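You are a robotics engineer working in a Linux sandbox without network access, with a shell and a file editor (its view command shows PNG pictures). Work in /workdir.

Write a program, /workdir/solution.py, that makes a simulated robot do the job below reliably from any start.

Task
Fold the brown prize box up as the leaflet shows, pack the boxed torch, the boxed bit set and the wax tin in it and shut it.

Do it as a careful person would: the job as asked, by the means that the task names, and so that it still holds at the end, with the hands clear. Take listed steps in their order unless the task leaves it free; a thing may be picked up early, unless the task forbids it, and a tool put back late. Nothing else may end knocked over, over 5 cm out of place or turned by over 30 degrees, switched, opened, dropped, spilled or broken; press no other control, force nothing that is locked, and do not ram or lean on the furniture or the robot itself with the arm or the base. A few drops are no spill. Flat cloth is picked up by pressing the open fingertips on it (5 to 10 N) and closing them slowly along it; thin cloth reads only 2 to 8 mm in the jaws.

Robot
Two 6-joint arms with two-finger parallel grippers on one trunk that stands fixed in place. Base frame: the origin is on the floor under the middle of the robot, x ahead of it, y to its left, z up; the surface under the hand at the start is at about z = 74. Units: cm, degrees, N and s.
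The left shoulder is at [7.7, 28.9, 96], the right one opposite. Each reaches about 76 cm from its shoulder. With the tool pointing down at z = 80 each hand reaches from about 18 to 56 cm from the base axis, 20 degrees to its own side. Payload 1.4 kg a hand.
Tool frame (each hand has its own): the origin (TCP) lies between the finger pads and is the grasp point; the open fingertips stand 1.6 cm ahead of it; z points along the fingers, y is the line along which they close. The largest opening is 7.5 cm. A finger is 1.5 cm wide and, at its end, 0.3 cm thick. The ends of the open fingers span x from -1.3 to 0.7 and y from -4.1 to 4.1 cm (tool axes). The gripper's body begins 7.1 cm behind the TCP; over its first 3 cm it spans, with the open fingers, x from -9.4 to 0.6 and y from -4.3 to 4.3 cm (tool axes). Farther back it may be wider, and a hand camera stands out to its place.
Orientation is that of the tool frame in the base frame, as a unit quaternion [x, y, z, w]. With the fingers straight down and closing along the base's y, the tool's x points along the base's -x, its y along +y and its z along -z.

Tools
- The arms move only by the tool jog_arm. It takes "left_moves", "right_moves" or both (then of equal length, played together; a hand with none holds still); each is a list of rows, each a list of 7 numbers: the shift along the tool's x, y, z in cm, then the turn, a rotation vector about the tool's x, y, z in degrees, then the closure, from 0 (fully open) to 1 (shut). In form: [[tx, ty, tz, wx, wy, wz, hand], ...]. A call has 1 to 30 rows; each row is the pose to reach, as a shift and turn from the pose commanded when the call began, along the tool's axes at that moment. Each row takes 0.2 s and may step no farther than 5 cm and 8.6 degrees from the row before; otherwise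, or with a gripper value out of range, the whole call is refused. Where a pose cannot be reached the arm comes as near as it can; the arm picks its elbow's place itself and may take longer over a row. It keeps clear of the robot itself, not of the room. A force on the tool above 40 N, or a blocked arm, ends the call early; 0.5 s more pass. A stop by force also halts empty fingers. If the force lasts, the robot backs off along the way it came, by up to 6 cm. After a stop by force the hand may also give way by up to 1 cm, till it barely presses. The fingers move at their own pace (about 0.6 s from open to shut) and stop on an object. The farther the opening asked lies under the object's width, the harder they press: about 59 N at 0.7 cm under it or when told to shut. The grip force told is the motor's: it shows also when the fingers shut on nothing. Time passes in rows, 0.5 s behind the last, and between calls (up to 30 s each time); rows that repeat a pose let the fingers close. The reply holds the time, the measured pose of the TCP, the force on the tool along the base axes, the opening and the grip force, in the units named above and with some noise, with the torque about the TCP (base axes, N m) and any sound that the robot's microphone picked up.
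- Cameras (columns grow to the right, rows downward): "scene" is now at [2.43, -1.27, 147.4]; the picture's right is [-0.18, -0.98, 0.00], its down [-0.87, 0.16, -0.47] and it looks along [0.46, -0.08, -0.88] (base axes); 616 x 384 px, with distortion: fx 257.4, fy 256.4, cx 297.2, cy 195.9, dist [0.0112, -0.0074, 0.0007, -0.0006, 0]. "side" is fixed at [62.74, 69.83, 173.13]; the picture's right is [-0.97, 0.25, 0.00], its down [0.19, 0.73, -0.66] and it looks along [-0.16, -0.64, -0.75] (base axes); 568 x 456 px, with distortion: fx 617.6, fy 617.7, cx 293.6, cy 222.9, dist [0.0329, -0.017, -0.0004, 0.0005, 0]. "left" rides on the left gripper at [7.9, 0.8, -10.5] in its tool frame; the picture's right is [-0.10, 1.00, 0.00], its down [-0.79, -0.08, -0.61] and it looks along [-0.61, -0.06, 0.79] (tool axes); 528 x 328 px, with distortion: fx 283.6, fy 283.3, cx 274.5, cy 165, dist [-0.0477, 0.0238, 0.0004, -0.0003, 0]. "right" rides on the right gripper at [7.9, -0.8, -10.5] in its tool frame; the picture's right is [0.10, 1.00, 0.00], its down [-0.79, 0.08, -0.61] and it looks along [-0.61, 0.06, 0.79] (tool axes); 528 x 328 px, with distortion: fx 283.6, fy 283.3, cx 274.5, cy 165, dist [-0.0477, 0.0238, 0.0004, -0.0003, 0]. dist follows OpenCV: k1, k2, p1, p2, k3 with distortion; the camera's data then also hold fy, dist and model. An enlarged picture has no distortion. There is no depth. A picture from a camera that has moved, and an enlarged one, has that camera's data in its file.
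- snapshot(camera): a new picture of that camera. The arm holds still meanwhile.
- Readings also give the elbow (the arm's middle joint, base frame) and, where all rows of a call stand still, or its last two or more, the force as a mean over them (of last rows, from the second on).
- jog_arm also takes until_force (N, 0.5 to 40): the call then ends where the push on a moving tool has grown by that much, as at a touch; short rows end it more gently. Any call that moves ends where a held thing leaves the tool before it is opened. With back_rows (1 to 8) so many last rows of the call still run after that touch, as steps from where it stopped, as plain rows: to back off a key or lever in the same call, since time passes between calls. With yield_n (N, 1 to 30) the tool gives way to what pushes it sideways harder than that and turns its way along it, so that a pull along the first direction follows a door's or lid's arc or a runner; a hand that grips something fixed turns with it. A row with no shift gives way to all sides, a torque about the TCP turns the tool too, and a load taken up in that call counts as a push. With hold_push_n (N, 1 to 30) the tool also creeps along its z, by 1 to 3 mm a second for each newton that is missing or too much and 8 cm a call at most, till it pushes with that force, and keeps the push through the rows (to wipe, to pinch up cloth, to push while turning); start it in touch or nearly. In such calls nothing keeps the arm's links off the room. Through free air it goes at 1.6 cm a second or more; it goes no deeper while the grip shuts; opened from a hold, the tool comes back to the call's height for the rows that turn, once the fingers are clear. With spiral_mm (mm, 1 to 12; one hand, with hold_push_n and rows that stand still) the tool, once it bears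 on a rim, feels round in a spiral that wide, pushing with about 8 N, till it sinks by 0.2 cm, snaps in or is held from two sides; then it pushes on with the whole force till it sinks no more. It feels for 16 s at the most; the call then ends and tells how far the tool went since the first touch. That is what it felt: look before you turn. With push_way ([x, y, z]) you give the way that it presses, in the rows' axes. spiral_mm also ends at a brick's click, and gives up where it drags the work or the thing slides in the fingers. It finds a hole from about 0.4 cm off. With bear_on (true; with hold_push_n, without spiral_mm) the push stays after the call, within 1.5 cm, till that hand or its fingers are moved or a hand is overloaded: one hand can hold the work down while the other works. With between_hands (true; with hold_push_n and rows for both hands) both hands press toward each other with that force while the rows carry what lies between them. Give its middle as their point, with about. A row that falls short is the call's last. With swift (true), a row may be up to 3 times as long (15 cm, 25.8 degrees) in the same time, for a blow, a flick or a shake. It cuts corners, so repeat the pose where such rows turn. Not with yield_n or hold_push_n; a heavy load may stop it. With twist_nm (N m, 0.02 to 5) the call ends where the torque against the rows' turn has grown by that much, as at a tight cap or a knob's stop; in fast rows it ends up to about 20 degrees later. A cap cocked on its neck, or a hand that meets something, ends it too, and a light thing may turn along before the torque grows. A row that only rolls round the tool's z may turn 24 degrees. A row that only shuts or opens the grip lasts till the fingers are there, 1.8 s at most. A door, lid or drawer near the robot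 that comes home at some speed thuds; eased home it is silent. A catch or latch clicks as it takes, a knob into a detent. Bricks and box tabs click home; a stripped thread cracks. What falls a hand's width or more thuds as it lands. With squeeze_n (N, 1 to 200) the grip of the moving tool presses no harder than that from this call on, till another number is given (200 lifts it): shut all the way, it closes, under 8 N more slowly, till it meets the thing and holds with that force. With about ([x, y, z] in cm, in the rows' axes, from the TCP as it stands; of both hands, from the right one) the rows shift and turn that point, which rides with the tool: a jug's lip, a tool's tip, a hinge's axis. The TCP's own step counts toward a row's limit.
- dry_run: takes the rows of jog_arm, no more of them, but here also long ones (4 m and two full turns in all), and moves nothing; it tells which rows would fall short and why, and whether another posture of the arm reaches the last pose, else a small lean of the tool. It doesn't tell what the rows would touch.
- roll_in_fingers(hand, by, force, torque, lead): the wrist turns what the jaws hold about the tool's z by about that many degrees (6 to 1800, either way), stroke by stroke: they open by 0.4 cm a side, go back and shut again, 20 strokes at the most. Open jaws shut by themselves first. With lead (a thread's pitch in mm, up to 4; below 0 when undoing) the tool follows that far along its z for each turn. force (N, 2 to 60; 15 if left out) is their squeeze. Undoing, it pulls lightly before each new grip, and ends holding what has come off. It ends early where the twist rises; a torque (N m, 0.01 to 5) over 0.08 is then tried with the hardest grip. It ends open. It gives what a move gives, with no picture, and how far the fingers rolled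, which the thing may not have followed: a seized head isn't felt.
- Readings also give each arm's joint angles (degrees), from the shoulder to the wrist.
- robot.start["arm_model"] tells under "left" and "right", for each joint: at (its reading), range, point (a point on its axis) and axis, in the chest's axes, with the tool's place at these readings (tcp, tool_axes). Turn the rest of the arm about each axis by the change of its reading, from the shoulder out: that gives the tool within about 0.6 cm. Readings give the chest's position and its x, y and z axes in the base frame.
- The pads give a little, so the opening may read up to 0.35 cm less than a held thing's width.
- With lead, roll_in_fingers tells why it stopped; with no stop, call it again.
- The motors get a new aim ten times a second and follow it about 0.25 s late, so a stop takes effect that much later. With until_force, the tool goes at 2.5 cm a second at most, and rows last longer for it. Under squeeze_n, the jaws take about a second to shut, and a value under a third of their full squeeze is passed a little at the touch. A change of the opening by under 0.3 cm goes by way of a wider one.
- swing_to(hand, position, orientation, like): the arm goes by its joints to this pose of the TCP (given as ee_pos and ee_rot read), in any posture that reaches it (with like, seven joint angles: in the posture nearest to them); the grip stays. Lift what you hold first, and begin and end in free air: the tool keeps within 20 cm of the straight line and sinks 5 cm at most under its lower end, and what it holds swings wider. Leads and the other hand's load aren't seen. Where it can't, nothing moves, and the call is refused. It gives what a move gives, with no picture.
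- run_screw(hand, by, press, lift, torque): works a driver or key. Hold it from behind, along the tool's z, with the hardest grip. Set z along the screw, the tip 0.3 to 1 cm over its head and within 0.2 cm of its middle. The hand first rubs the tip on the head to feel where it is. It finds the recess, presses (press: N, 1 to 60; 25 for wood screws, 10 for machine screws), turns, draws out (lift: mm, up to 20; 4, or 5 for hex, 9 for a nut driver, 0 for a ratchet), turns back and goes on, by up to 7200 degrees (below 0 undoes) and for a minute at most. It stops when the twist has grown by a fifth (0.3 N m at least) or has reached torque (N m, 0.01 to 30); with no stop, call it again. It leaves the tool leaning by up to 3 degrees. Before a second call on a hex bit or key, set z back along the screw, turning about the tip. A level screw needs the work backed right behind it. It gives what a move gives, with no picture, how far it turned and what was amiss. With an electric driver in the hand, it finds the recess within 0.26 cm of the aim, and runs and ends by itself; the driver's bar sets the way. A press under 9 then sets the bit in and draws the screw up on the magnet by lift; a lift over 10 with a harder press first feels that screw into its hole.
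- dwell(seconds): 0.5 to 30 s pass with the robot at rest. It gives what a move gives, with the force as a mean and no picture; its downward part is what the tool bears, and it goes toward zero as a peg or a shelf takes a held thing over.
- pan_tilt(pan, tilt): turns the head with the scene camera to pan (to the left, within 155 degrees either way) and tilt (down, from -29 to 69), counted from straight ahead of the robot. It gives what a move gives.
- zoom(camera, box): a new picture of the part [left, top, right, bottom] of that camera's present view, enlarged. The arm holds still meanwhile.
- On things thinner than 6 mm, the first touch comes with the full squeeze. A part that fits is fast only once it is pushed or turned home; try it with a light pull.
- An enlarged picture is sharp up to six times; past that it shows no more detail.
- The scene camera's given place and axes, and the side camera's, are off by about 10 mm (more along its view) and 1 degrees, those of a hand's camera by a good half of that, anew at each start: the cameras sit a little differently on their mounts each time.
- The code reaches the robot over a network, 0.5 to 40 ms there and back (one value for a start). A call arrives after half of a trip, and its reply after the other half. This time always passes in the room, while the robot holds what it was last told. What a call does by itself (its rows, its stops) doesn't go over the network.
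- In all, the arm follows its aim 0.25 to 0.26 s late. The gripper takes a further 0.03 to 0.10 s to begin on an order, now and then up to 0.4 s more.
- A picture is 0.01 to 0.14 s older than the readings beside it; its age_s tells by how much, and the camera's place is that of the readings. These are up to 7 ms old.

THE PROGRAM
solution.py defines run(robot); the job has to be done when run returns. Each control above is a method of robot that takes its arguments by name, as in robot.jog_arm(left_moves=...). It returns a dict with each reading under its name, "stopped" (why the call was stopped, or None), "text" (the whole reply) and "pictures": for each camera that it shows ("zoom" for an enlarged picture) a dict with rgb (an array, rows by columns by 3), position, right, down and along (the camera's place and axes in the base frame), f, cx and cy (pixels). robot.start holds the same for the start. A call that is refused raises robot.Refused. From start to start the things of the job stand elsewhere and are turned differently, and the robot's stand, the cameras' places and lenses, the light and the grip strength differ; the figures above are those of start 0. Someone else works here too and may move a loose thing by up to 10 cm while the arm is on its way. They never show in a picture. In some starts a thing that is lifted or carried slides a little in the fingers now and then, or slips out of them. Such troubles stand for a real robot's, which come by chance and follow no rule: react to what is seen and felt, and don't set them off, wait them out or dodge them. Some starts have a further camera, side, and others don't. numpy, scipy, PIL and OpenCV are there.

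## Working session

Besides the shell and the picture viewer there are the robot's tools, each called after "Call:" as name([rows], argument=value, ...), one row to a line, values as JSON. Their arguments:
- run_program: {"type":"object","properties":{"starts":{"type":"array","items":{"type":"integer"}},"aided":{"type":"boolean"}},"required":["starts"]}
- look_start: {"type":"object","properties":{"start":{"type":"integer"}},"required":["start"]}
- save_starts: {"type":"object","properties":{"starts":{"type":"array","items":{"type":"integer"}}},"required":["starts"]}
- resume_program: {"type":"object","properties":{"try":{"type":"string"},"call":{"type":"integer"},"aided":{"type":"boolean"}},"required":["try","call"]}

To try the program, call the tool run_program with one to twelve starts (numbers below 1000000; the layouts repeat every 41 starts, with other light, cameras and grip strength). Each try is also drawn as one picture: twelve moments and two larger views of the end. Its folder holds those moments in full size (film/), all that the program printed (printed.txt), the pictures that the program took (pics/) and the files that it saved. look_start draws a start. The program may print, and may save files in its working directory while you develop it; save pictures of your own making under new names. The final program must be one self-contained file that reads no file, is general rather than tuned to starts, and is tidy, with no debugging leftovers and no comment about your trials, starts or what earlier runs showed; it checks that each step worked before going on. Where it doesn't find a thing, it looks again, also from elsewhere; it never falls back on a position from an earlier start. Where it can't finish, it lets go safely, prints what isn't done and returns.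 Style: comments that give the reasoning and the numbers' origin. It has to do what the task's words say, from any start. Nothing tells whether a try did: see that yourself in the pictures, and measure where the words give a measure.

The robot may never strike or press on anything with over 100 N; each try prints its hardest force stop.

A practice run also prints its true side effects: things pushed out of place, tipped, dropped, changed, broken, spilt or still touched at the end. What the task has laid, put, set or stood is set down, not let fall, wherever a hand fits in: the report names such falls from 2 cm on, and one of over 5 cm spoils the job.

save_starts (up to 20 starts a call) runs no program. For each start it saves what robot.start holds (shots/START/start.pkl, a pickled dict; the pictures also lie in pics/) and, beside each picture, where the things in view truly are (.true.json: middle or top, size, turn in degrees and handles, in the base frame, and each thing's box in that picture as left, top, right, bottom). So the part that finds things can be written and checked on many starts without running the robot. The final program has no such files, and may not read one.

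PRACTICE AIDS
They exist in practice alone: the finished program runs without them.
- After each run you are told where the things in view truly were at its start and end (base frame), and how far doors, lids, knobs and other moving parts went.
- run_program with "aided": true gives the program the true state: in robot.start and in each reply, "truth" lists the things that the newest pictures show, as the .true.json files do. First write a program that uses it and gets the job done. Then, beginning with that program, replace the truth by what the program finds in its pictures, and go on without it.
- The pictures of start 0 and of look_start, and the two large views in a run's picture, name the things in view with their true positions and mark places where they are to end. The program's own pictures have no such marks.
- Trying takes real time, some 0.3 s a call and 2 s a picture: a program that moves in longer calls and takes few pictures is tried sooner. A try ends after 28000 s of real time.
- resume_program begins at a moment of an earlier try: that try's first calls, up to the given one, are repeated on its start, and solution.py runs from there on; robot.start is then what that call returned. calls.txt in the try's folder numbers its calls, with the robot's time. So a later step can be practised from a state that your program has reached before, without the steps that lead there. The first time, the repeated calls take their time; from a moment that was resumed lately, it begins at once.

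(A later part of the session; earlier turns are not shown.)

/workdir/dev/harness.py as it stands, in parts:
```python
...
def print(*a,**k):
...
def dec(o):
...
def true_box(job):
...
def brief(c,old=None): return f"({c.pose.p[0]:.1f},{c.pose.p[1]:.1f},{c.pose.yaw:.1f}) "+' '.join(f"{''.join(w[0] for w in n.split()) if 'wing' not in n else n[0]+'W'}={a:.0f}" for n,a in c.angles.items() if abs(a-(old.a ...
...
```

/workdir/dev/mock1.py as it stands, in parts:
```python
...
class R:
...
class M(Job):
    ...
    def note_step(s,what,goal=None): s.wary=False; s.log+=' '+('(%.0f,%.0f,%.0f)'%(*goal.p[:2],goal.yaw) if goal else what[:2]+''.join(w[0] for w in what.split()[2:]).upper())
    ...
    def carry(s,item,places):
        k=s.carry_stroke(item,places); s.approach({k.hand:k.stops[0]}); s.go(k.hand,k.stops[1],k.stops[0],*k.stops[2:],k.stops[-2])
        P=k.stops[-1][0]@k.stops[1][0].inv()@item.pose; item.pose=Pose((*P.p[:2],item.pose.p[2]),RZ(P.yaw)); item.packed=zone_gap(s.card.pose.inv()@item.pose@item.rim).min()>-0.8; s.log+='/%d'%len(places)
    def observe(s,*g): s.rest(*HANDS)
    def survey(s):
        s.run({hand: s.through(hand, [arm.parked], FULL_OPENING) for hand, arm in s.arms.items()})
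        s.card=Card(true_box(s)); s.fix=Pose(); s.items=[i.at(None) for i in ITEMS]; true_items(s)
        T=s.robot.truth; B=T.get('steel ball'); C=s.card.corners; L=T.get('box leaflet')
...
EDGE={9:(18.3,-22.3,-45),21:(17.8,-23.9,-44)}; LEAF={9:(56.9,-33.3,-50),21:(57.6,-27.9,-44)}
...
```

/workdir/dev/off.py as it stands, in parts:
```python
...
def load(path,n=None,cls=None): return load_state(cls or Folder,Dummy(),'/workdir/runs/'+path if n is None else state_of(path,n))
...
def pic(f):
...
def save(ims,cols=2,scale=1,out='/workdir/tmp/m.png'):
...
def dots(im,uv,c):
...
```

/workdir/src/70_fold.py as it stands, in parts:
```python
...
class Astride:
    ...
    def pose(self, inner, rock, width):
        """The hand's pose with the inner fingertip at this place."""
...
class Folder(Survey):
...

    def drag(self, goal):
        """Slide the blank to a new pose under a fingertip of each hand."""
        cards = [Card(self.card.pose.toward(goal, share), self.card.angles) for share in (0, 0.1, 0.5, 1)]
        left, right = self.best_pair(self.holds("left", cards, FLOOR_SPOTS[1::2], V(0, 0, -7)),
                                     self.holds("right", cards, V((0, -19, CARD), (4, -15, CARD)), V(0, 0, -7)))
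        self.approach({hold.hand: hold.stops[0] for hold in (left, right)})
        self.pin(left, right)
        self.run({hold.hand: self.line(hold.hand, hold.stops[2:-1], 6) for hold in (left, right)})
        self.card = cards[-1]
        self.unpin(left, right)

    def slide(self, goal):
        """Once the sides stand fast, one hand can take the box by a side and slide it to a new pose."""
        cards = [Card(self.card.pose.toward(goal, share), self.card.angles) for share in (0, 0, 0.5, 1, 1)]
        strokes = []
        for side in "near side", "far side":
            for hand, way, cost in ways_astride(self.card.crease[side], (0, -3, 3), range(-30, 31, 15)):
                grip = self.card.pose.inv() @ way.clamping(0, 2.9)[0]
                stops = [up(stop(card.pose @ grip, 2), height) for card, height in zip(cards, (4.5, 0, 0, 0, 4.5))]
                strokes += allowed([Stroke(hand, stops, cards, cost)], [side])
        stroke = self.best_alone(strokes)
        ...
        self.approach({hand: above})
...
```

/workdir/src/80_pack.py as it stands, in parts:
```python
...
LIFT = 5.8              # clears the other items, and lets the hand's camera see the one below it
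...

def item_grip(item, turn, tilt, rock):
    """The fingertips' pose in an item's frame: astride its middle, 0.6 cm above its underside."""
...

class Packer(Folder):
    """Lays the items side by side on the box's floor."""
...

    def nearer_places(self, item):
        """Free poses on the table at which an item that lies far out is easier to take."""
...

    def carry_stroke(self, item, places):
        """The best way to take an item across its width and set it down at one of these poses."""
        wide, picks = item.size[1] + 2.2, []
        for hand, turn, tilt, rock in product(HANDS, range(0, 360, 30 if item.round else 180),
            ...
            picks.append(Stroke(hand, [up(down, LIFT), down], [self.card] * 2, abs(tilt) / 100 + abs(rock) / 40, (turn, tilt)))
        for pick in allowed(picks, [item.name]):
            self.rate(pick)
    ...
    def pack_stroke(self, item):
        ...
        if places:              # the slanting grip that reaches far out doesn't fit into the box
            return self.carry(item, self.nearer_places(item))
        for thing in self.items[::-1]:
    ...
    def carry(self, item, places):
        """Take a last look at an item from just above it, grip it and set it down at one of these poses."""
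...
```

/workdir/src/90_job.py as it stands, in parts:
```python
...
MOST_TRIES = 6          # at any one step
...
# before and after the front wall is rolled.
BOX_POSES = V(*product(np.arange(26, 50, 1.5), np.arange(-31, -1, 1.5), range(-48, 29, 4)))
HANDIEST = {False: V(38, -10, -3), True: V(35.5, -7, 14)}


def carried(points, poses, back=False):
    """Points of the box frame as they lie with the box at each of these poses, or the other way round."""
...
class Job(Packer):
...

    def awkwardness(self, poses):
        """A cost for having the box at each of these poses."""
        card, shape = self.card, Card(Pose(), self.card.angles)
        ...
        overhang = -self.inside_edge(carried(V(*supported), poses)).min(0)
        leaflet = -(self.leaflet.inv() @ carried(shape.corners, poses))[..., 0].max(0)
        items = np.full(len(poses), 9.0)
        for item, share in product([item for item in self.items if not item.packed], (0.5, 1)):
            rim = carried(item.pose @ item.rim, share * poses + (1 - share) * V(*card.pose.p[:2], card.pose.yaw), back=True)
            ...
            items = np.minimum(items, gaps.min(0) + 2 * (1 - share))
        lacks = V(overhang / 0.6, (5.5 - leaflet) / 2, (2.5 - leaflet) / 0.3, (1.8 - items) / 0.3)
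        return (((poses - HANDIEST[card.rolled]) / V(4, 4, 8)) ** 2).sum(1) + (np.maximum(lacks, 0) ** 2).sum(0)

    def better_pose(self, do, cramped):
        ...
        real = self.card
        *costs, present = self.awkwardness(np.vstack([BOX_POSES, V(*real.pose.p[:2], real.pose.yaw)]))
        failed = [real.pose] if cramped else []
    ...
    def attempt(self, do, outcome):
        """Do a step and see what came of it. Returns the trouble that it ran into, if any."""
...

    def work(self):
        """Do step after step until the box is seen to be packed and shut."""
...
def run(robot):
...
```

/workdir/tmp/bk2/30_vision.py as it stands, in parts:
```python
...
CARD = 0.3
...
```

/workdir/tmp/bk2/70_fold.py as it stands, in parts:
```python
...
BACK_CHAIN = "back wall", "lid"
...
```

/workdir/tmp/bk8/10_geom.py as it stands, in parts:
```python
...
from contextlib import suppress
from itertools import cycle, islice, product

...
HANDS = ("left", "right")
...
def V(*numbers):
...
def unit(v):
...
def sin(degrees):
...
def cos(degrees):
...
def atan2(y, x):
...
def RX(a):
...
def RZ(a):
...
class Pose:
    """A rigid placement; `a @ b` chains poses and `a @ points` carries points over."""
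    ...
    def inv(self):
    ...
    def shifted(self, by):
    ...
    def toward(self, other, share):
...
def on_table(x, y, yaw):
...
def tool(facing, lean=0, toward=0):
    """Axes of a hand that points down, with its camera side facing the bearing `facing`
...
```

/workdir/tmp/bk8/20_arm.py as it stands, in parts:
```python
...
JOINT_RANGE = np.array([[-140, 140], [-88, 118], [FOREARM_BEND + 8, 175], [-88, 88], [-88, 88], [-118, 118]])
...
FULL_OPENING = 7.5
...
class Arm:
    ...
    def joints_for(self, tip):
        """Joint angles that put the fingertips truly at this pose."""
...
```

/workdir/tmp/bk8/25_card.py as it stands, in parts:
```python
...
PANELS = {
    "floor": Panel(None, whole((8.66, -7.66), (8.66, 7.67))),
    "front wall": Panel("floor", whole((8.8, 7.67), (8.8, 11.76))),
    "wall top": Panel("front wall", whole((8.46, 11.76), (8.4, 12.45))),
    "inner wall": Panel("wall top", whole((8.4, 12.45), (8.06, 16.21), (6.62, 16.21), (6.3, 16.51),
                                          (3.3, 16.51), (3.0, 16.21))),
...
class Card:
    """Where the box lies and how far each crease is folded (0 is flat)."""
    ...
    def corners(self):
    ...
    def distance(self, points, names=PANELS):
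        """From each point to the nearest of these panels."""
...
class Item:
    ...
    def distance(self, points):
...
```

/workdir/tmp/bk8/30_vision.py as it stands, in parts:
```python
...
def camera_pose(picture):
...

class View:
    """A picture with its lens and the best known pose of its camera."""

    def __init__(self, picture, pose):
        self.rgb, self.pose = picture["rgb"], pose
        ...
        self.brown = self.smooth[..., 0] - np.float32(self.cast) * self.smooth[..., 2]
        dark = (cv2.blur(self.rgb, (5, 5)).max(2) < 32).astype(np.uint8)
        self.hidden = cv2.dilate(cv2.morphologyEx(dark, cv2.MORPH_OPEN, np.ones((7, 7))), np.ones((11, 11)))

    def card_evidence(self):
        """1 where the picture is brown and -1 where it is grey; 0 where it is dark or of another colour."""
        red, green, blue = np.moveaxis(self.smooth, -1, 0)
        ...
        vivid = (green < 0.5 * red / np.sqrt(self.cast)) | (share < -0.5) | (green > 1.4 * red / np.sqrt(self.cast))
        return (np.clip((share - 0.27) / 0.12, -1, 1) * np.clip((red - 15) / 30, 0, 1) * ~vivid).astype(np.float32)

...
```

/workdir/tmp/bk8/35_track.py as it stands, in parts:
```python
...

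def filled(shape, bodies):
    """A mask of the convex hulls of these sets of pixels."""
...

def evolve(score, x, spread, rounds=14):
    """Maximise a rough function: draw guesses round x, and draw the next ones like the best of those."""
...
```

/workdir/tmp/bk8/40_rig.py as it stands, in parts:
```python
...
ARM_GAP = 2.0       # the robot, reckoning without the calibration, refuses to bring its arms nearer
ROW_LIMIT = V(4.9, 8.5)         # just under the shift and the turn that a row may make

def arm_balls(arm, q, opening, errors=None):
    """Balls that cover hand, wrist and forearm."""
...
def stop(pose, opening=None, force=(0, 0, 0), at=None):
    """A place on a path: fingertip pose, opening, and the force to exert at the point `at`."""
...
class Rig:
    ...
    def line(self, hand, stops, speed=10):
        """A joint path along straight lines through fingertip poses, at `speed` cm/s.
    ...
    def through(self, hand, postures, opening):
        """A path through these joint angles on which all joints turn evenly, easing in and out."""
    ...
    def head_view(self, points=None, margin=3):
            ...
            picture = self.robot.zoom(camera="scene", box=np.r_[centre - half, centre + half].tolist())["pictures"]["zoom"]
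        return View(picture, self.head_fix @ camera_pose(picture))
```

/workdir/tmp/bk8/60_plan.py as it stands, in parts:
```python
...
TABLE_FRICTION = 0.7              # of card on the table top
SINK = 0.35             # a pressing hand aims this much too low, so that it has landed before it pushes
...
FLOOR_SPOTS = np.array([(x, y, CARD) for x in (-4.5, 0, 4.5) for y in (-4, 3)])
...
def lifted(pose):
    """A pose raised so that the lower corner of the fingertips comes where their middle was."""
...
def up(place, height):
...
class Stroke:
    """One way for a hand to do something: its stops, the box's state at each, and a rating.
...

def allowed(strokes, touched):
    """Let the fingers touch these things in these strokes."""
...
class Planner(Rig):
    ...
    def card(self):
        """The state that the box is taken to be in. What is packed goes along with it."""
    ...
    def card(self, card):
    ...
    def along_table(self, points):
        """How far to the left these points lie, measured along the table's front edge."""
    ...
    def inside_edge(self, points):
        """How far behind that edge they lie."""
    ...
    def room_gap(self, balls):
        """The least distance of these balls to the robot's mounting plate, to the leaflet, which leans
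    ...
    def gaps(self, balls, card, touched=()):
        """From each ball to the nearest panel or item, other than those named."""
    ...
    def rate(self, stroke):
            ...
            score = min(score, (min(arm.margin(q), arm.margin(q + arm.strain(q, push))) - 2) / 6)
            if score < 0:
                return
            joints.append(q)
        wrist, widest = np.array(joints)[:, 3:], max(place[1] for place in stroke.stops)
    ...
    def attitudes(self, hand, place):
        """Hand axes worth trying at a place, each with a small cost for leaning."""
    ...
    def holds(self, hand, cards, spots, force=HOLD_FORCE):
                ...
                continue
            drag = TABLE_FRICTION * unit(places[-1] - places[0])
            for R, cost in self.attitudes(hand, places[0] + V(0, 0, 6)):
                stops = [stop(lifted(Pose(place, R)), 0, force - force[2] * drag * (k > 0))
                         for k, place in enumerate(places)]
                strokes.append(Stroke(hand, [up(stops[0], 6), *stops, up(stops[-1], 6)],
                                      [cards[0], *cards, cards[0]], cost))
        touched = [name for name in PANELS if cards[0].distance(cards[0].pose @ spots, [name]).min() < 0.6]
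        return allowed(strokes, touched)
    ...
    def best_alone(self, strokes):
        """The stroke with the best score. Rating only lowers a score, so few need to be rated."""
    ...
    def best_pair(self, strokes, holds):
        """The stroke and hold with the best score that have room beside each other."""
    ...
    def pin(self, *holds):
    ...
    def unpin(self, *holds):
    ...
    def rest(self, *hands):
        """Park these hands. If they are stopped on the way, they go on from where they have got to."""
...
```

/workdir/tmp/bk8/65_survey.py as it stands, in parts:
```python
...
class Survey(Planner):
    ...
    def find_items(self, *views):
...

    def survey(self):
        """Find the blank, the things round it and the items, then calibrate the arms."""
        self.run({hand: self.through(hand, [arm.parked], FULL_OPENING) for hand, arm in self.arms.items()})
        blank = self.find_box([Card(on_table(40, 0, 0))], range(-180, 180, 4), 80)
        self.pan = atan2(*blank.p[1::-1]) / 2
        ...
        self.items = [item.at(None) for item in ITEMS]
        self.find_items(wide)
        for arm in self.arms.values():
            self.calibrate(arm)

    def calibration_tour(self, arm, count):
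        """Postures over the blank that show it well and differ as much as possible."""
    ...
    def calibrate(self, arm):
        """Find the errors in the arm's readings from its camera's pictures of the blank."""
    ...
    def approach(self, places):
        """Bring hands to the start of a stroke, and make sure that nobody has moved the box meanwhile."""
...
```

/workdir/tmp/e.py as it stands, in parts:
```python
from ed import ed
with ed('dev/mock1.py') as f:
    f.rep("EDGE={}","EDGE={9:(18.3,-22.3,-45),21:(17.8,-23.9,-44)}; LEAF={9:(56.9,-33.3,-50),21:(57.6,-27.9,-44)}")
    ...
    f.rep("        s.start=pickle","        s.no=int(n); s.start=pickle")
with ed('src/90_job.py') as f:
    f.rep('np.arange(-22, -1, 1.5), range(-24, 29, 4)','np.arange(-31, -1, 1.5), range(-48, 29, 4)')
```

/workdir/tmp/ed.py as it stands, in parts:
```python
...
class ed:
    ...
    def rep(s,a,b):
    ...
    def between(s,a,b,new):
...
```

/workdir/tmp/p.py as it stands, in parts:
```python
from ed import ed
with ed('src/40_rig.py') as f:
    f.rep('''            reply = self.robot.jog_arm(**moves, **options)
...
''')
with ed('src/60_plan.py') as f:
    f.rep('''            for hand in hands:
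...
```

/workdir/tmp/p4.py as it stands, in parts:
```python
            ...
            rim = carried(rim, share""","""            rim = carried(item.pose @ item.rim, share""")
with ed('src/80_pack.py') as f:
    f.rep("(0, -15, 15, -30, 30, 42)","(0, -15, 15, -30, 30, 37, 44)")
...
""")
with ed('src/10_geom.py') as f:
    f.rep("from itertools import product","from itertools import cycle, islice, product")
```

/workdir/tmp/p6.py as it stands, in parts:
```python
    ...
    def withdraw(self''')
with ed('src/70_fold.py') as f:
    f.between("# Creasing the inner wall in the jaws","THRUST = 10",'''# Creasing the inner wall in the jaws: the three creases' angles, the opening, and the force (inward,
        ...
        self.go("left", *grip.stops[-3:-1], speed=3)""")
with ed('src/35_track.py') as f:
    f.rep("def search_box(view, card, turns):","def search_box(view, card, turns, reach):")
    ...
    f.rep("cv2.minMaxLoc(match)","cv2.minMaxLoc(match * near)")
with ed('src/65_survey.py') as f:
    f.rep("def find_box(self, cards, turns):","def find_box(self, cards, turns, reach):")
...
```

```bash
cd /workdir && cat > dev/top.py <<'EOF'
import sys;sys.path.insert(0,'/workdir/dev')
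from mock1 import *
def top(j,extra=()):
    im=np.full((420,560,3),255,np.uint8); px=lambda p:np.round(np.c_[(45-p[:,1])*5,(80-p[:,0])*5]).astype(np.int32)
    def poly(p,c,cl=True): cv2.polylines(im,[px(np.array(p))],cl,c,1,cv2.LINE_AA)
    poly(V((-3,-37,0),(13.4,-37,0),(13.4,37,0),(-3,37,0)),(0,0,0)); poly(j.table_edge@V((0,-80,0),(0,90,0)),(0,0,255)); poly(j.leaflet@V((0,0,0),(0,-40,0)),(120,120,120))
    for y in j.wall,j.clutter: poly(j.table_edge@V((0,y,0),(45,y,0)),(255,0,255))
    for c,col in [(j.card,(150,90,0)),*[(e,(0,170,170)) for e in extra]]:
        for n,p in PANELS.items(): poly(c.frame[n]@p.corners,col)
    for i,c in zip(j.items,((0,0,200),(200,0,0),(0,150,0))): poly(i.pose@V(*sorted(i.rim,key=lambda p:atan2(p[1],p[0]))),c)
    a=np.arange(0,360,5)
    for arm in j.arms.values():
        for r in (2,56): poly(arm.foot+r*np.c_[cos(a),sin(a),0*a],(200,200,200))
    return im
if __name__=='__main__':
    ims=[]
    for n in 9,21:
        j=M(R(n)); j.log=''; j.survey(); ims.append(top(j)); print(n,brief(j.card),[(i.pose.p[:2],round(i.pose.yaw)) for i in j.items])
    ims+=[cv2.resize(pic(glob.glob(f'/workdir/runs/0[78]*_start{n}/pics/*scene.png')[0] if 0 else sorted(glob.glob(sorted(glob.glob(f'/workdir/runs/0[78]*_start{n}'))[-1]+'/pics/*scene.png'))[2])['rgb'],(560,349)) for n in (9,21)]
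    save(ims,2,1,'/workdir/tmp/o.png')
EOF
OMP_NUM_THREADS=1 python dev/top.py; cat dev/map2.py; ls -d runs/*_start9 runs/*_start21; ls runs/087_start21/*.pkl | tr '\n' ' '
```

```text
9 (31.5,-35.4,-49.0)  [(array([ 65.2, -20. ]), -86), (array([ 53.9, -22.5]), 162), (array([41.9, -9.8]), 122)]
21 (26.7,-31.7,-25.0)  [(array([ 63.3, -27.1]), 128), (array([ 44.1, -11.5]), 61), (array([52.7, -8.2]), -16)]
"""python dev/map2.py START regex 'gaps' 'alongs' 'yaws' : rehearsal scores in the room frame (gap behind edge, along from robot, yaw to table)"""
import sys;sys.path.insert(0,'/workdir/dev')
from mock1 import *
class P(M):
    def noted(s,b): s.sc.append('%s%d'%(b[1].hand[0],round(b[0]*10)))
j=P(R(sys.argv[1])); j.log=''; j.survey(); j.items=[]; j.demand=-2; j.wary=False; j.clicked=True
E=j.table_edge@Pose((0,j.along_table(V(0,0,0)),0)); print('clutter',j.clutter-j.along_table(V(0,0,0)),'leaflet',(E.inv()@j.leaflet).p)
if os.environ.get('FREE'): j.clutter=99
rest={h:(a.aim.copy(),) for h,a in j.arms.items()}
while step:=j.next_step():
    what,out,do=step; A=j.card.angles
    if re.search(sys.argv[2],what):
        print(what)
        for yaw in eval(sys.argv[5]):
            row=[]
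            for g in eval(sys.argv[3]):
                for y in eval(sys.argv[4]):
                    j.card=Card(E@Pose((g,y,0),RZ(yaw)),A); j.sc=[]; j.rehearsing='shut' not in what
                    for h,a in j.arms.items(): a.aim=a.q=rest[h][0]; a.push=np.zeros(6)
                    try: do()
                    except Ready: pass
                    except Trouble: j.sc.append('-')
                    row.append(''.join(j.sc))
                row.append('|')
            print(' ',yaw,*row,flush=True)
    j.card=Card(E,{**A,**out})
runs/067_start9
runs/085_start9
runs/087_start21
runs/087_start21/index.pkl runs/087_start21/states.pkl runs/087_start21/view_0003.pkl runs/087_start21/view_0005.pkl runs/087_start21/view_0006.pkl runs/087_start21/view_0007.pkl runs/087_start21/view_0009.pkl runs/087_start21/view_0011.pkl runs/087_start21/view_0013.pkl runs/087_start21/view_0015.pkl runs/087_start21/view_0017.pkl runs/087_start21/view_0019.pkl runs/087_start21/view_0021.pkl runs/087_start21/view_0023.pkl runs/087_start21/view_0025.pkl runs/087_start21/view_0027.pkl runs/087_start21/view_0029.pkl runs/087_start21/view_0031.pkl runs/087_start21/view_0035.pkl runs/087_start21/view_0037.pkl runs/087_start21/view_0038.pkl runs/087_start21/view_0039.pkl runs/087_start21/view_0041.pkl runs/087_start21/view_0043.pkl runs/087_start21/view_0045.pkl runs/087_start21/view_0047.pkl runs/087_start21/view_0049.pkl runs/087_start21/view_0051.pkl runs/087_start21/view_0053.pkl runs/087_start21/view_0055.pkl runs/087_start21/view_0059.pkl runs/087_start21/view_0063.pkl runs/087_start21/view_0067.pkl runs/087_start21/view_0071.pkl 
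```

View /workdir/tmp/o.png

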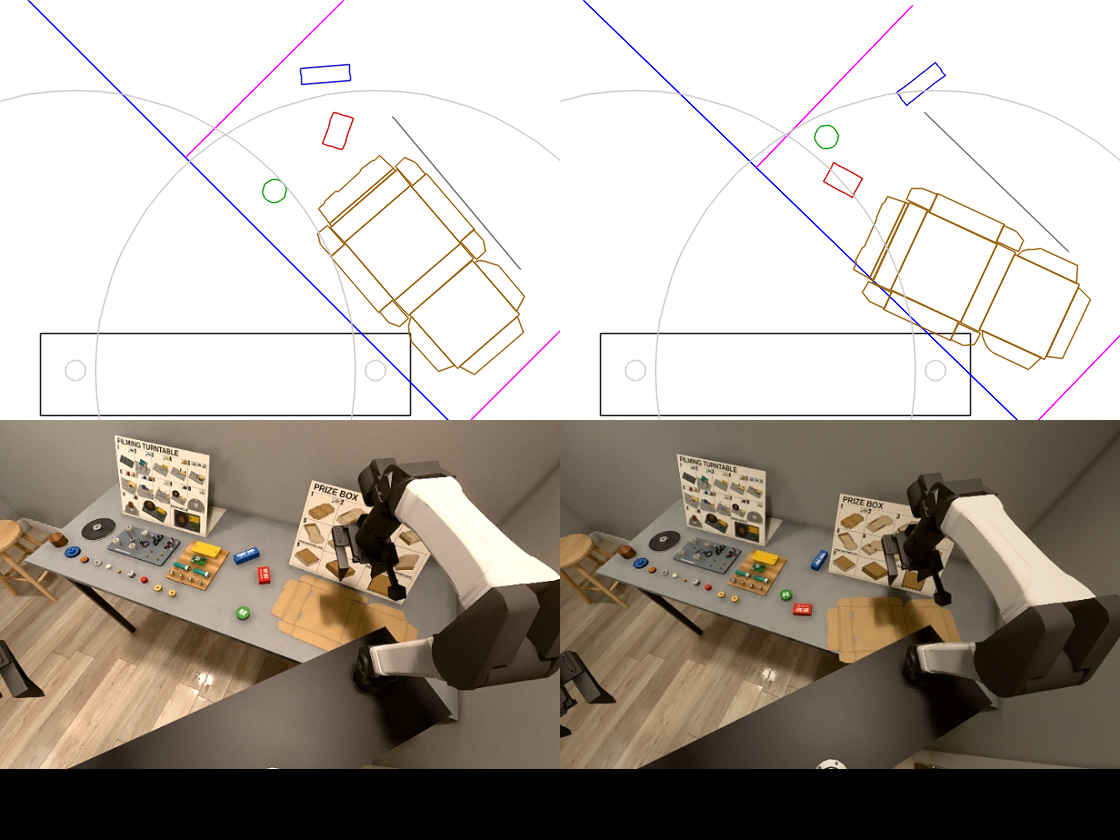

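```bash
cd /workdir && PYTHONPATH=tmp python - <<'EOF'
from ed import ed
with ed('src/30_vision.py') as f:
    f.rep('''    """A picture with its lens and the best known pose of its camera."""

    def __init__(self, picture, pose):''','''    """A picture with its lens, the best known pose of its camera, and the corners of things that block the view."""

    def __init__(self, picture, pose, blockers=()):''')
    f.rep('''        dark = (cv2.blur(self.rgb, (5, 5)).max(2) < 32).astype(np.uint8)
''','''        self.blocked = filled(self.brown.shape, map(self.project, blockers))
        dark = (cv2.blur(self.rgb, (5, 5)).max(2) < 32) | self.blocked
''')
    f.rep('''0 where it is dark or of another colour."""''','''0 where it is dark, blocked or of another colour."""''')
    f.rep('''        return (np.clip((share - 0.27) / 0.12, -1, 1) * np.clip((red - 15) / 30, 0, 1) * ~vivid).astype(np.float32)''',
'''        telling = np.clip((red - 15) / 30, 0, 1) * ~vivid * (self.blocked == 0)
        return (np.clip((share - 0.27) / 0.12, -1, 1) * telling).astype(np.float32)''')
with ed('src/35_track.py') as f:
    i=f.s.find('def filled'); k=f.s.find('def evolve'); block=f.s[i:k]; f.s=f.s[:i]+f.s[k:]
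with ed('src/30_vision.py') as f: f.rep('class View:',block+'class View:')
with ed('src/40_rig.py') as f:
    f.rep('''ROW_LIMIT = V(4.9''','''# The plate that carries the arms, drawn out to take in their feet. Its sheen is as brown as the card.
PLATE = V(*product((0, 13.6), (-48, 48), [96]))
ROW_LIMIT = V(4.9''')
    f.rep('return View(picture, self.head_fix @ camera_pose(picture))','return View(picture, self.head_fix @ camera_pose(picture), [PLATE])')
with ed('src/60_plan.py') as f:
    f.rep('''            if score < 0:
                return
            joints.append(q)''','''            if score < 0 or not arm.errors.any():           # an arm does no work before it is calibrated
                return
            joints.append(q)''')
with ed('src/65_survey.py') as f:
    f.rep('''    def survey(self):
        """Find the blank, the things round it and the items, then calibrate the arms."""
        self.run({hand: self.through(hand, [arm.parked], FULL_OPENING) for hand, arm in self.arms.items()})
''','''    def look_round(self):
        """Find the blank and calibrate the head camera on it, then find the things round it and the items."""
        self.run({hand: self.through(hand, [arm.parked], FULL_OPENING) for hand, arm in self.arms.items()})
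        self.head_fix = Pose()
''')
    f.rep('''        self.find_items(wide)
        for arm in self.arms.values():
            self.calibrate(arm)
''','''        self.find_items(wide)
''')
with ed('src/70_fold.py') as f:
    f.between('''    def drag(self, goal):''','''    def slide(self''','''    def drag(self, goal):
        """Slide the blank to a new pose under a fingertip of each hand, or else under both of one hand."""
        cards = [Card(self.card.pose.toward(goal, share), self.card.angles) for share in (0, 0.1, 0.5, 1)]
        try:
            holds = self.best_pair(self.holds("left", cards, FLOOR_SPOTS[1::2], V(0, 0, -7)),
                                   self.holds("right", cards, V((0, -19, CARD), (4, -15, CARD)), V(0, 0, -7)))
        except NoRoom:
            holds = []
            for hand, y, facing, tilt in product(HANDS, (-6, -3, 0), range(0, 360, 30), range(-30, 31, 15)):
                tips = Pose((0, y, CARD - SINK), tool(facing, tilt, facing))
                cost = abs(tilt) / 100 + (y + 6) / 15          # pulled at its middle, the blank doesn't swing round
                holds.append(pressing(hand, cards, [card.pose @ tips for card in cards], FULL_OPENING, V(0, 0, -11), cost))
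            holds = [self.best_alone(allowed(holds, ["floor", *BACK_CHAIN]))]
        self.approach({hold.hand: hold.stops[0] for hold in holds})
        self.pin(*holds)
        self.run({hold.hand: self.line(hold.hand, hold.stops[2:-1], 6) for hold in holds})
        self.card = cards[-1]
        self.unpin(*holds)

''')
with ed('src/60_plan.py') as f:
    f.between('''            drag = TABLE_FRICTION * unit''','''        touched = [name for name in PANELS if cards[0]''','''            for R, cost in self.attitudes(hand, places[0] + V(0, 0, 6)):
                strokes.append(pressing(hand, cards, [Pose(place, R) for place in places], 0, force, cost))
''')
    f.rep('''def allowed(strokes, touched):''','''def pressing(hand, cards, poses, opening, force, cost):
    """The stroke that comes down on the box, presses on it through these poses, and rises again."""
    drag = -force[2] * TABLE_FRICTION * unit(poses[-1].p - poses[0].p)
    stops = [stop(lifted(pose), opening, force + drag * (k > 0)) for k, pose in enumerate(poses)]
    return Stroke(hand, [up(stops[0], 6), *stops, up(stops[-1], 6)], [cards[0], *cards, cards[0]], cost)


def allowed(strokes, touched):''')
with ed('src/80_pack.py') as f:
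    f.between('''    def nearer_places(self''','''    def carry_stroke''','''    def free_places(self, item, hand, reach):
        """Poses on the table within this reach of an arm's foot that leave room for the fingers round an item."""
        foot, places = self.arms[hand].foot, []
        for radius, bearing, yaw in product(np.arange(reach, 30, -2.5), range(-60, 61, 3), range(0, 360, 20)):
            place = on_table(*(foot + radius * RZ(bearing)[:, 0])[:2], yaw).shifted(V(0, 0, item.size[2] / 2))
            room = np.c_[place @ item.rim, np.full(len(item.rim), 3.0)]
            if min(self.room_gap(room), self.inside_edge(room[:, :3]).min() - 3) > 0 \\
                    and self.gaps(room, self.card, [item.name]).min() > 0:
                places.append(place)
        return places

''')
    f.rep('''            return self.carry(item, self.nearer_places(item))''','''            reach, hand = min((np.linalg.norm((item.pose.p - arm.foot)[:2]), hand) for hand, arm in self.arms.items())
            return self.carry(item, self.free_places(item, hand, min(reach - 6, 50)))''')
with ed('src/90_job.py') as f:
    f.rep('''    def awkwardness(self, poses):
        """A cost for having the box at each of these poses."""''','''    def awkwardness(self, poses, loose_items):
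        """A cost for having the box at each of these poses."""''')
    f.rep('product([item for item in self.items if not item.packed], (0.5, 1))','product(loose_items, (0.5, 1))')
    f.rep('''        lacks = V(overhang / 0.6,''','''        hidden = IN_SIGHT - carried(shape.corners, poses)[..., 0].min(0)
        lacks = V(overhang / 0.6, hidden / 1.5,''')
    f.rep('''V(*real.pose.p[:2], real.pose.yaw)]))''','''V(*real.pose.p[:2], real.pose.yaw)]),
                                           [item for item in self.items if not item.packed])''')
    f.rep('''HANDIEST = {False: V(38, -10, -3), True: V(35.5, -7, 14)}
''','''HANDIEST = {False: V(38, -10, -3), True: V(35.5, -7, 14)}
IN_SIGHT = 16           # where the box comes nearer than this x, the arms' plate hides more than a corner of it
''')
    f.rep('''    def work(self):''','''    def fetch_stroke(self):
        """Put aside an item that lies where the blank is wanted. If there is none, drag the blank there."""
        goal = on_table(*BOX_POSES[self.awkwardness(BOX_POSES, []).argmin()])
        wanted = [Card(self.card.pose.toward(goal, share)) for share in (0.5, 1, 1.3)]

        def gap(item, pose):
            return min(card.distance(pose @ item.rim).min() for card in wanted)

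        for item in sorted(self.items, key=lambda item: gap(item, item.pose)):
            if (present := gap(item, item.pose)) < 4:
                places = sorted(self.free_places(item, "right", 54), key=lambda place: -gap(item, place))
                if places := [place for place in places[:40] if gap(item, place) > present + 1.5]:
                    return self.carry(item, places)
        self.drag(goal)

    def survey(self):
        """Find everything and calibrate both arms. A blank that lies under the right arm's foot, where the
        left hand can't go, is first fetched out by the right hand."""
        self.look_round()
        if self.card.corners[:, 0].min() < IN_SIGHT and self.card.pose.p[1] < -24:
            self.calibrate(self.arms["right"])
            for _ in range(2 * MOST_TRIES):
                if self.card.pose.p[1] < -21:
                    self.note_step("fetch")
                    self.attempt(self.fetch_stroke, {})
            self.look_round()
        for arm in self.arms.values():
            self.calibrate(arm)

    def work(self):''')
with ed('dev/mock1.py') as f:
    f.rep('''    def survey(s):
''','''    def calibrate(s,arm):
        if os.environ.get('CAL'): s.calibration_tour(arm,12)
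        arm.errors[0]=1e-6
    def look_round(s):
        if s.items: return
''')
EOF
grep -n "pressing" src/70_fold.py | head; cat > tmp/a.py <<'EOF'
import sys;sys.path.insert(0,'/workdir/dev')
from mock1 import *
for n in range(30):
    j=M(R(n)); c=Card(true_box(j)); print(n,brief(c),'%.0f'%c.corners[:,0].min(),end='; ')
EOF
python tmp/a.py
```

```text
22:GIVE = 0.025                    # cm per newton by which pressing fingertips read lower than they are
540:            pressing = [cornering(card, "lid flap", way, slack=1, rock=rock, press=press)
542:            grips.append(Stroke("left", [up(over, 4), over, *stops, *pressing, up(pressing[-1], 5)],
579:                holds.append(pressing(hand, cards, [card.pose @ tips for card in cards], FULL_OPENING, V(0, 0, -11), cost))
0 (49.1,-15.5,-7.0)  35; 1 (50.6,-4.4,-11.0)  35; 2 (36.6,-7.3,3.0)  24; 3 (44.1,-9.5,-16.0)  26; 4 (38.7,-6.0,2.0)  26; 5 (44.5,-18.5,-3.0)  31; 6 (41.7,-7.8,-10.0)  26; 7 (43.5,-7.5,3.0)  30; 8 (40.2,-3.1,12.0)  26; 9 (31.5,-35.4,-49.0)  5; 10 (43.9,-12.5,17.0)  29; 11 (45.7,-12.9,0.0)  33; 12 (41.4,-19.1,20.0)  26; 13 (47.3,-10.1,-9.0)  32; 14 (37.2,-7.3,-3.0)  24; 15 (36.0,-8.9,4.0)  23; 16 (40.1,-11.9,3.0)  27; 17 (42.4,-6.5,2.0)  29; 18 (41.5,-15.0,0.0)  29; 19 (35.8,-17.9,-21.0)  16; 20 (50.6,-5.1,-17.0)  33; 21 (26.7,-31.7,-25.0)  6; 22 (50.3,-11.0,-12.0)  34; 23 (38.4,-7.3,2.0)  25; 24 (41.2,-23.9,-4.0)  28; 25 (41.7,-22.6,30.0)  25; 26 (34.5,-9.1,-8.0)  20; 27 (45.0,-13.3,2.0)  32; 28 (51.7,-14.2,-9.0)  37; 29 (49.6,-19.4,-30.0)  28; 
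```

```bash
cd /workdir && sed -i 's/def pressing(/def holding_down(/; s/append(pressing(hand/append(holding_down(hand/' src/60_plan.py src/70_fold.py && PYTHONPATH=tmp python - <<'EOF'
from ed import ed
with ed('src/90_job.py') as f:
    f.rep('if self.card.corners[:, 0].min() < IN_SIGHT and self.card.pose.p[1] < -24:','if self.card.pose.p[1] < FARTHEST_RIGHT:')
    f.rep('if self.card.pose.p[1] < -21:','if self.card.pose.p[1] < FARTHEST_RIGHT + 5:')
    f.rep('IN_SIGHT = 16 ','FARTHEST_RIGHT = -26    # with the blank beyond this y, the left hand gets too few views of it\nIN_SIGHT = 16 ')
    f.rep('np.arange(-31, -1, 1.5), range(-48, 29, 4)','np.arange(-28, 12, 1.5), range(-40, 41, 4)')
with ed('dev/mock1.py') as f:
    f.rep("def observe(s,*g): s.rest(*HANDS)","""def observe(s,*g):
        s.rest(*HANDS)
        if os.environ.get('LIVE'): print(s.log,end='',flush=True); s.log=''""")
    f.rep("s.log+='/%d'%len(places)","s.log+='/%d'%len(places)+('' if item.packed else '%s@%.0f,%.0f'%(item.name[-3:],*item.pose.p[:2]))")
EOF
export OMP_NUM_THREADS=1; (CAL=1 LIVE=1 timeout 500 python dev/mock1.py 9 > tmp/m9.txt 2>&1 &) ; CAL=1 LIVE=1 timeout 500 python dev/mock1.py 21; echo; sleep 20; cat tmp/m9.txt
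```

```text
 fer10 liNSr8 beNSr6 (36,-14,-16)l4 liFSr7 (29,-20,-8)l9 beFSr7 beNFE!the_hands_ha (40,-12,-16)l9 beNFEl9 (30,-18,-4)l9 beFFEl4 (36,-16,-24)l9 crIWl3 (32,-20,-20)l9 roFWl5l5 beNBE!the_hands_ha (40,-12,-16)r10 beNBEl5 (30,-20,-12)r10 beFBEr4 liNW!no_hand_can_ (40,-12,-16)r10 liNWr9 beNWr8 (30,-20,-12)r10 liFWr8 beFWr6 liLF!no_hand_can_ (30,-18,-4)r10 liLFr8 beLF!no_hand_can_ (30,-16,4)r10 beLFr2 (29,-22,-8)r10 liLr4 (30,-19,0)r10 raBWr4 paBT!no_hand_can_ paBT!no_hand_can_
 fer10 liNSr8 beNSr6 (40,-12,-8)r10 liFSr5 (28,-22,-4)r8 beFSr7 beNFE!the_hands_ha (40,-12,-8)r10 beNFEr2 beFFEl3 (41,-13,-20)l9 crIWl3 (32,-19,-16)l9 roFWl6l8 beNBE!the_hands_ha (30,-16,8)r10 beNBEr5 (29,-20,-4)r10 beFBEr4 liNW!no_hand_can_ (29,-14,40)r10 liNWr8 beNWr8 liFWr3 beFWr8 liLFr8 beLFr2 (30,-16,28)r10 liLr9 raBW!the_hands_ha (30,-18,12)r10 raBWr1 (30,-18,20)r10 paBTr4/68 paBBSr7/8 paWTr10/216 (40,-10,16)r10 shLr6r8l6r89 e18  T861 cpu118
```

```bash
cd /workdir && cat > tmp/a.py <<'EOF'
import sys;sys.path.insert(0,'/workdir/dev')
from top import *
ims=[]
for n in 9,21:
    j=M(R(n)); j.log=''; j.look_round(); t=time.time(); c=j.awkwardness(BOX_POSES,[]); print(time.time()-t,[(*BOX_POSES[k],round(c[k])) for k in np.argsort(c)[:1]])
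    goal=on_table(*BOX_POSES[c.argmin()]); wanted=[Card(j.card.pose.toward(goal,s)) for s in (0.5,1,1.3)]
    im=top(j,wanted[1:2])
    for it in j.items[1:]:
        t=time.time(); P=j.free_places(it,'right',54); print(it.name,min(k.distance(it.pose@it.rim).min() for k in wanted),len(P),time.time()-t)
    dots(im,[((45-p.p[1])*5,(80-p.p[0])*5) for p in P],(0,150,0)); ims.append(im)
save(ims,2,1,'/workdir/tmp/o.png')
EOF
OMP_NUM_THREADS=1 python tmp/a.py
```

```text
0.05769848823547363 [(np.float64(42.5), np.float64(-14.5), np.float64(-24.0), 14)]
boxed bit set 0.6999999999999943 450 0.7147681713104248
wax tin 0.6999999999999943 630 0.7410743236541748Traceback (most recent call last):
  File "/workdir/tmp/a.py", line 10, in <module>
    dots(im,[((45-p.p[1])*5,(80-p.p[0])*5) for p in P],(0,150,0)); ims.append(im)
    ~~~~^^^^^^^^^^^^^^^^^^^^^^^^^^^^^^^^^^^^^^^^^^^^^^^^^^^^^^^^^
  File "/workdir/dev/off.py", line 24, in dots
    if abs(u).max()<3000: cv2.circle(im,(int(u[0]*8),int(u[1]*8)),8,c,-1,cv2.LINE_AA,3)
       ~~~^^^
TypeError: bad operand type for abs(): 'tuple'
```

View /workdir/tmp/o.png

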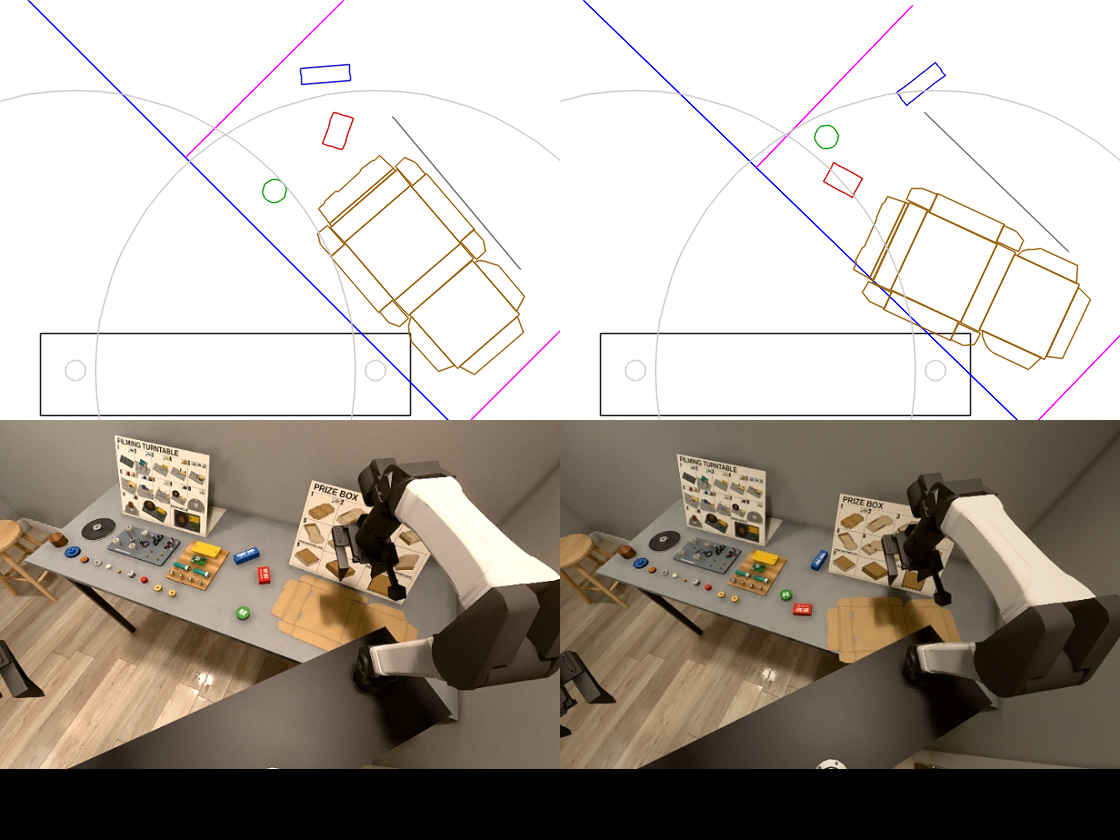

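```bash
cd /workdir && PYTHONPATH=tmp python - <<'EOF'
from ed import ed
with ed('src/90_job.py') as f:
    f.between('''    def fetch_stroke(self):''','''    def survey(self):''','''    def fetch_stroke(self):
        """Put aside an item that lies where the blank is wanted. If there is none, drag the blank there."""
        wanted = Card(on_table(*HANDIEST[False]))

        def gap(item, pose):
            return wanted.distance(pose @ item.rim).min()

        for item in sorted(self.items, key=lambda item: gap(item, item.pose)):
            if (present := gap(item, item.pose)) < 5:
                places = sorted(self.free_places(item, "right", 56), key=lambda place: -gap(item, place))
                if places := [place for place in places[:30] if gap(item, place) > present + 1.5]:
                    with suppress(NoRoom):
                        return self.carry(item, places)
        self.drag(on_table(*BOX_POSES[self.awkwardness(BOX_POSES).argmin()]))

''')
    f.rep('def awkwardness(self, poses, loose_items):','def awkwardness(self, poses):')
    f.rep('product(loose_items, (0.5, 1))','product([item for item in self.items if not item.packed], (0.5, 1))')
    f.rep('''V(*real.pose.p[:2], real.pose.yaw)]),
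                                           [item for item in self.items if not item.packed])''','''V(*real.pose.p[:2], real.pose.yaw)]))''')
    f.rep('''        leaflet = -(self.leaflet.inv() @ carried(shape.corners, poses))[..., 0].max(0)
''','''        corners = carried(shape.corners, poses)
        leaflet = -(self.leaflet.inv() @ corners)[..., 0].max(0)
''')
    f.between('''        hidden = IN_SIGHT''','''        return (((poses''','''        lacks = V(overhang / 0.6, (5.5 - self.inside_edge(poses)) / 0.3, (5.5 - leaflet) / 2, (2.5 - leaflet) / 0.3,
                  (1.8 - items) / 0.3, (self.along_table(corners).max(0) + 1 - self.clutter) / 0.3,
                  (IN_SIGHT - corners[..., 0].min(0)) / 1.5)
''')
with ed('src/80_pack.py') as f: f.rep('np.arange(reach, 30, -2.5), range(-60, 61, 3)','np.arange(reach, 30, -2), range(-60, 61, 2)')
with ed('dev/mock1.py') as f:
    f.rep("    def calibrate(s,arm):\n","    def calibrate(s,arm):\n        s.log+=' cal'+brief(s.card).strip()*int(arm.name=='left' and s.robot.no in EDGE)\n")
EOF
export OMP_NUM_THREADS=1; (CAL=1 LIVE=1 timeout 300 python dev/mock1.py 9 > tmp/m9.txt 2>&1 &) ; CAL=1 LIVE=1 timeout 300 python dev/mock1.py 21; echo; sleep 20; cat tmp/m9.txt
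```

```text
 cal fer8/30set@58,-17 fer10 fer10 fer10 fer10 fer10 fer10 fer10 fer10 fer10 fer10 fer10 cal(36.5,-22.0,-32.0) cal liNSr8 beNSr7 (34,-18,-12)l9 liFSr8 (35,-16,-16)l10 beFSr7 beNFEl2 beFFE!the_hands_ha (36,-13,-8)l10 beFFEl3 (35,-18,-24)l9 crIWl3 (38,-13,-16)l9 roFWl7l8 beNBEl5 beFBEr4 liNWr8 beNWr7 liFWr8 beFWr8 (38,-13,-12)l10 liLFr8 beLFr4 liLr9 (40,-10,0)l10 raBWr3 paBT!no_hand_can_
 cal fer7/30tin@59,-11 fer8/30set@56,-25 fer7/2set@58,-25 fer10 cal(38.0,-19.0,-24.0) cal liNSr8 beNSr7 (40,-12,-8)l9 liFSr7 beFSr5 beNFEr2 beFFEl3 (41,-13,-20)l10 crIWl3 (40,-12,-8)l9 roFWl8l8 (40,-10,0)l10 beNBEr5 beFBEr4 liNWr8 beNWr7 liFWr8 beFWr8 liLFr8 beLFr4 (40,-10,8)r10 liLr7 raBWr2 paBTr4/68 paBBS!no_hand_can_ (36,-13,16)r10 paBBSr3/80 paWTr7/264 shLr6r8l6r89 e18  T860 cpu77
```

```bash
cd /workdir && cat > tmp/a.py <<'EOF'
import sys;sys.path.insert(0,'/workdir/dev')
from top import *
for n in 21,9:
  j=M(R(n)); j.log=''; j.look_round(); item=j.items[0]; arm=j.arms['right']; wide=5.4
  for turn in 0,180:
    for rock in (-32,-24,-12,0,12,24,32):
        row=[]
        for tilt in (-44,-30,-15,0,15,30,44):
            P=item.pose@item_grip(item,turn,tilt,rock); qs=[arm.joints_for(P.shifted(V(0,0,h))) for h in (0,LIFT)]; m=min(map(arm.margin,qs)); b=np.vstack([arm_balls(arm,q,wide) for q in qs])
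            q=qs[1]; which=np.argmin(np.minimum(q-JOINT_RANGE[:,0],JOINT_RANGE[:,1]-q))
            row.append('j%d'%which if m<2 else 'm%.0f/r%.1f/t%.1f'%(m,j.room_gap(b),(b[24:,2]-b[24:,3]).min()-76))
        if any(r[0]=='m' for r in row): print(n,turn,rock,*row)
S=pickle.load(open('/workdir/runs/087_start21/states.pkl','rb')); d=dec(S[20]['state']); print(brief(d['_card']),d['leaflet'].p,d['leaflet'].yaw,d['table_edge'].p,d['table_edge'].yaw,[(i.pose.p,i.pose.yaw) for i in d['items']])
EOF
OMP_NUM_THREADS=1 python tmp/a.py
```

```text
21 0 -32 j3 j2 j2 m30/r-5.9/t3.8 m53/r-5.6/t3.9 m58/r-3.7/t3.3 m57/r-1.3/t0.6
21 0 -24 j3 j2 j2 m9/r-4.4/t4.1 m41/r-4.8/t4.1 m57/r-3.4/t3.6 m59/r-1.1/t0.7
21 0 -12 j3 j2 j2 j2 m11/r-2.9/t4.5 m38/r-2.6/t3.8 m52/r-0.5/t0.6
21 0 0 j3 j3 j2 j2 j2 j2 m31/r-0.3/t0.4
21 180 24 m3/r0.3/t-2.3 m3/r-0.3/t0.3 j5 j5 j5 j5 j5
21 180 32 m5/r0.1/t-2.6 m4/r-0.4/t-0.1 j5 j5 j5 j5 j5
9 0 24 j2 j2 m2/r2.2/t3.1 m24/r3.3/t4.1 m30/r3.5/t4.2 m29/r3.4/t3.8 m22/r3.9/t0.8
9 0 32 j2 j2 m31/r2.2/t2.4 m37/r3.9/t3.8 m33/r2.6/t3.9 m29/r2.8/t3.4 m24/r3.0/t0.7
9 180 -32 m11/r-1.3/t-2.4 m34/r0.8/t-0.0 m30/r2.7/t2.3 m26/r3.9/t3.8 m21/r4.0/t3.9 m15/r1.5/t3.5 m6/r-1.2/t0.8
9 180 -24 j2 m14/r0.3/t0.5 m26/r3.2/t3.0 m26/r4.0/t4.0 m21/r4.5/t4.2 m13/r1.8/t3.8 j2
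(27.0,-32.5,-24.3)  [ 57.94 -28.67  74.  ] -44.32908419970055 [ 18.14 -24.71  74.  ] -41.32908419970055 [(array([ 63.57, -27.71,  75.3 ]), np.float64(131.65577553868826)), (array([ 44.35, -12.31,  75.  ]), np.float64(60.72845237281382)), (array([52.94, -8.9 , 75.  ]), np.float64(41.999602005333244))]
```

```bash
cd /workdir && PYTHONPATH=tmp python - <<'EOF'
from ed import ed
with ed('src/80_pack.py') as f:
    f.between('def item_grip','class Packer','''def item_grip(item, turn, tilt, shift, rock):
    """The fingertips' pose in an item's frame: astride it, `shift` from its middle and 0.6 cm above its underside."""
    R = RZ(turn) @ RX(rock) @ tool(0, tilt)
    x, y, _ = R @ V(0.4, 0, 0.8)          # from the middle of the pads' contact to the tips
    return lifted(Pose((x + shift, y, 0.6 - item.size[2] / 2 + item.size[1] / 2 * abs(sin(rock))), R))


''')
    f.between('''        wide, picks = item.size[1] + 2.2, []''','''        for pick in allowed(picks''','''        wide, spare, picks = item.size[1] + 2.2, 0.4 * (item.size[0] - item.size[1]), []
        for hand, turn, tilt, shift, rock in product(HANDS, range(0, 360, 30 if item.round else 180),
                                                     (0, -15, 15, -30, 30, 37, 44), {0, -spare, spare}, (0, -12, 12, -24, 24)):
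            if item.size[1] * abs(sin(rock)) > item.size[2] - 0.9:      # the higher finger would miss its side
                continue
            down = stop(item.pose @ item_grip(item, turn, tilt, shift, rock), wide)
            picks.append(Stroke(hand, [up(down, LIFT), down], [self.card] * 2,
                                abs(tilt) / 100 + abs(shift) / 20 + abs(rock) / 40, (turn, tilt, shift)))
''')
    f.rep('np.full(len(item.rim), 3.0)]','np.full(len(item.rim), 2.5)]')
with ed('src/90_job.py') as f:
    f.rep('FARTHEST_RIGHT + 5','FARTHEST_RIGHT + 3')
    f.rep('''            if (present := gap(item, item.pose)) < 5:
                places = sorted(self.free_places(item, "right", 56), key=lambda place: -gap(item, place))
                if places := [place for place in places[:30] if gap(item, place) > present + 1.5]:
                    with suppress(NoRoom):
                        return self.carry(item, places)
''','''            if (present := gap(item, item.pose)) < 4 and (places := self.free_places(item, "right", 56)):
                gaps = V(*[gap(item, place) for place in places])
                with suppress(NoRoom):
                    return self.carry(item, list(compress(places, gaps > max(present + 1.5, gaps.max() - 1.5))))
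''')
with ed('src/10_geom.py') as f: f.rep('import cycle, islice','import compress, cycle, islice')
EOF
export OMP_NUM_THREADS=1; (CAL=1 LIVE=1 timeout 200 python dev/mock1.py 9 > tmp/m9.txt 2>&1 &) ; CAL=1 LIVE=1 timeout 200 python dev/mock1.py 21; echo; sleep 5; cat tmp/m9.txt
```

```text
 cal fer7/12set@60,-16 fer10 cal(36.5,-22.0,-32.0) cal liNSr8 beNSr7 (34,-18,-12)l9 liFSr8 (35,-16,-16)l10 beFSr7 beNFEl2 beFFE!the_hands_ha (36,-13,-8)l10 beFFEl3 (35,-18,-24)l9 crIWl3 (38,-13,-16)l9 roFWl7l8 beNBEl5 beFBEr4 liNWr8 beNWr7 liFWr8 beFWr8 (38,-13,-12)l10 liLFr8 beLFr4 liLr9 (40,-10,0)l10 raBWr3 (36,-14,8)r10 paBTr0/168 (40,-10,16)r10 paBBSr7/44 paWTr8/288 shLr6r4l6r821 e18  T876 cpu136

 cal fer6/18tin@62,-30 fer8/24set@57,-23 fer10 cal(39.5,-17.5,-24.0) cal liNSr8 beNSr6 (40,-12,-8)l10 liFSr7 beFSr5 beNFEr2 beFFEl3 (41,-13,-20)l10 crIWl3 (40,-12,-8)l9 roFWl8l8 (40,-10,0)l10 beNBEr5 beFBEr4 liNWr8 beNWr7 liFWr8 beFWr8 liLFr8 beLFr4 (40,-10,8)r10 liLr7 raBWr2 paBTr4/68 paBBS!no_hand_can_ (40,-13,16)r10
```

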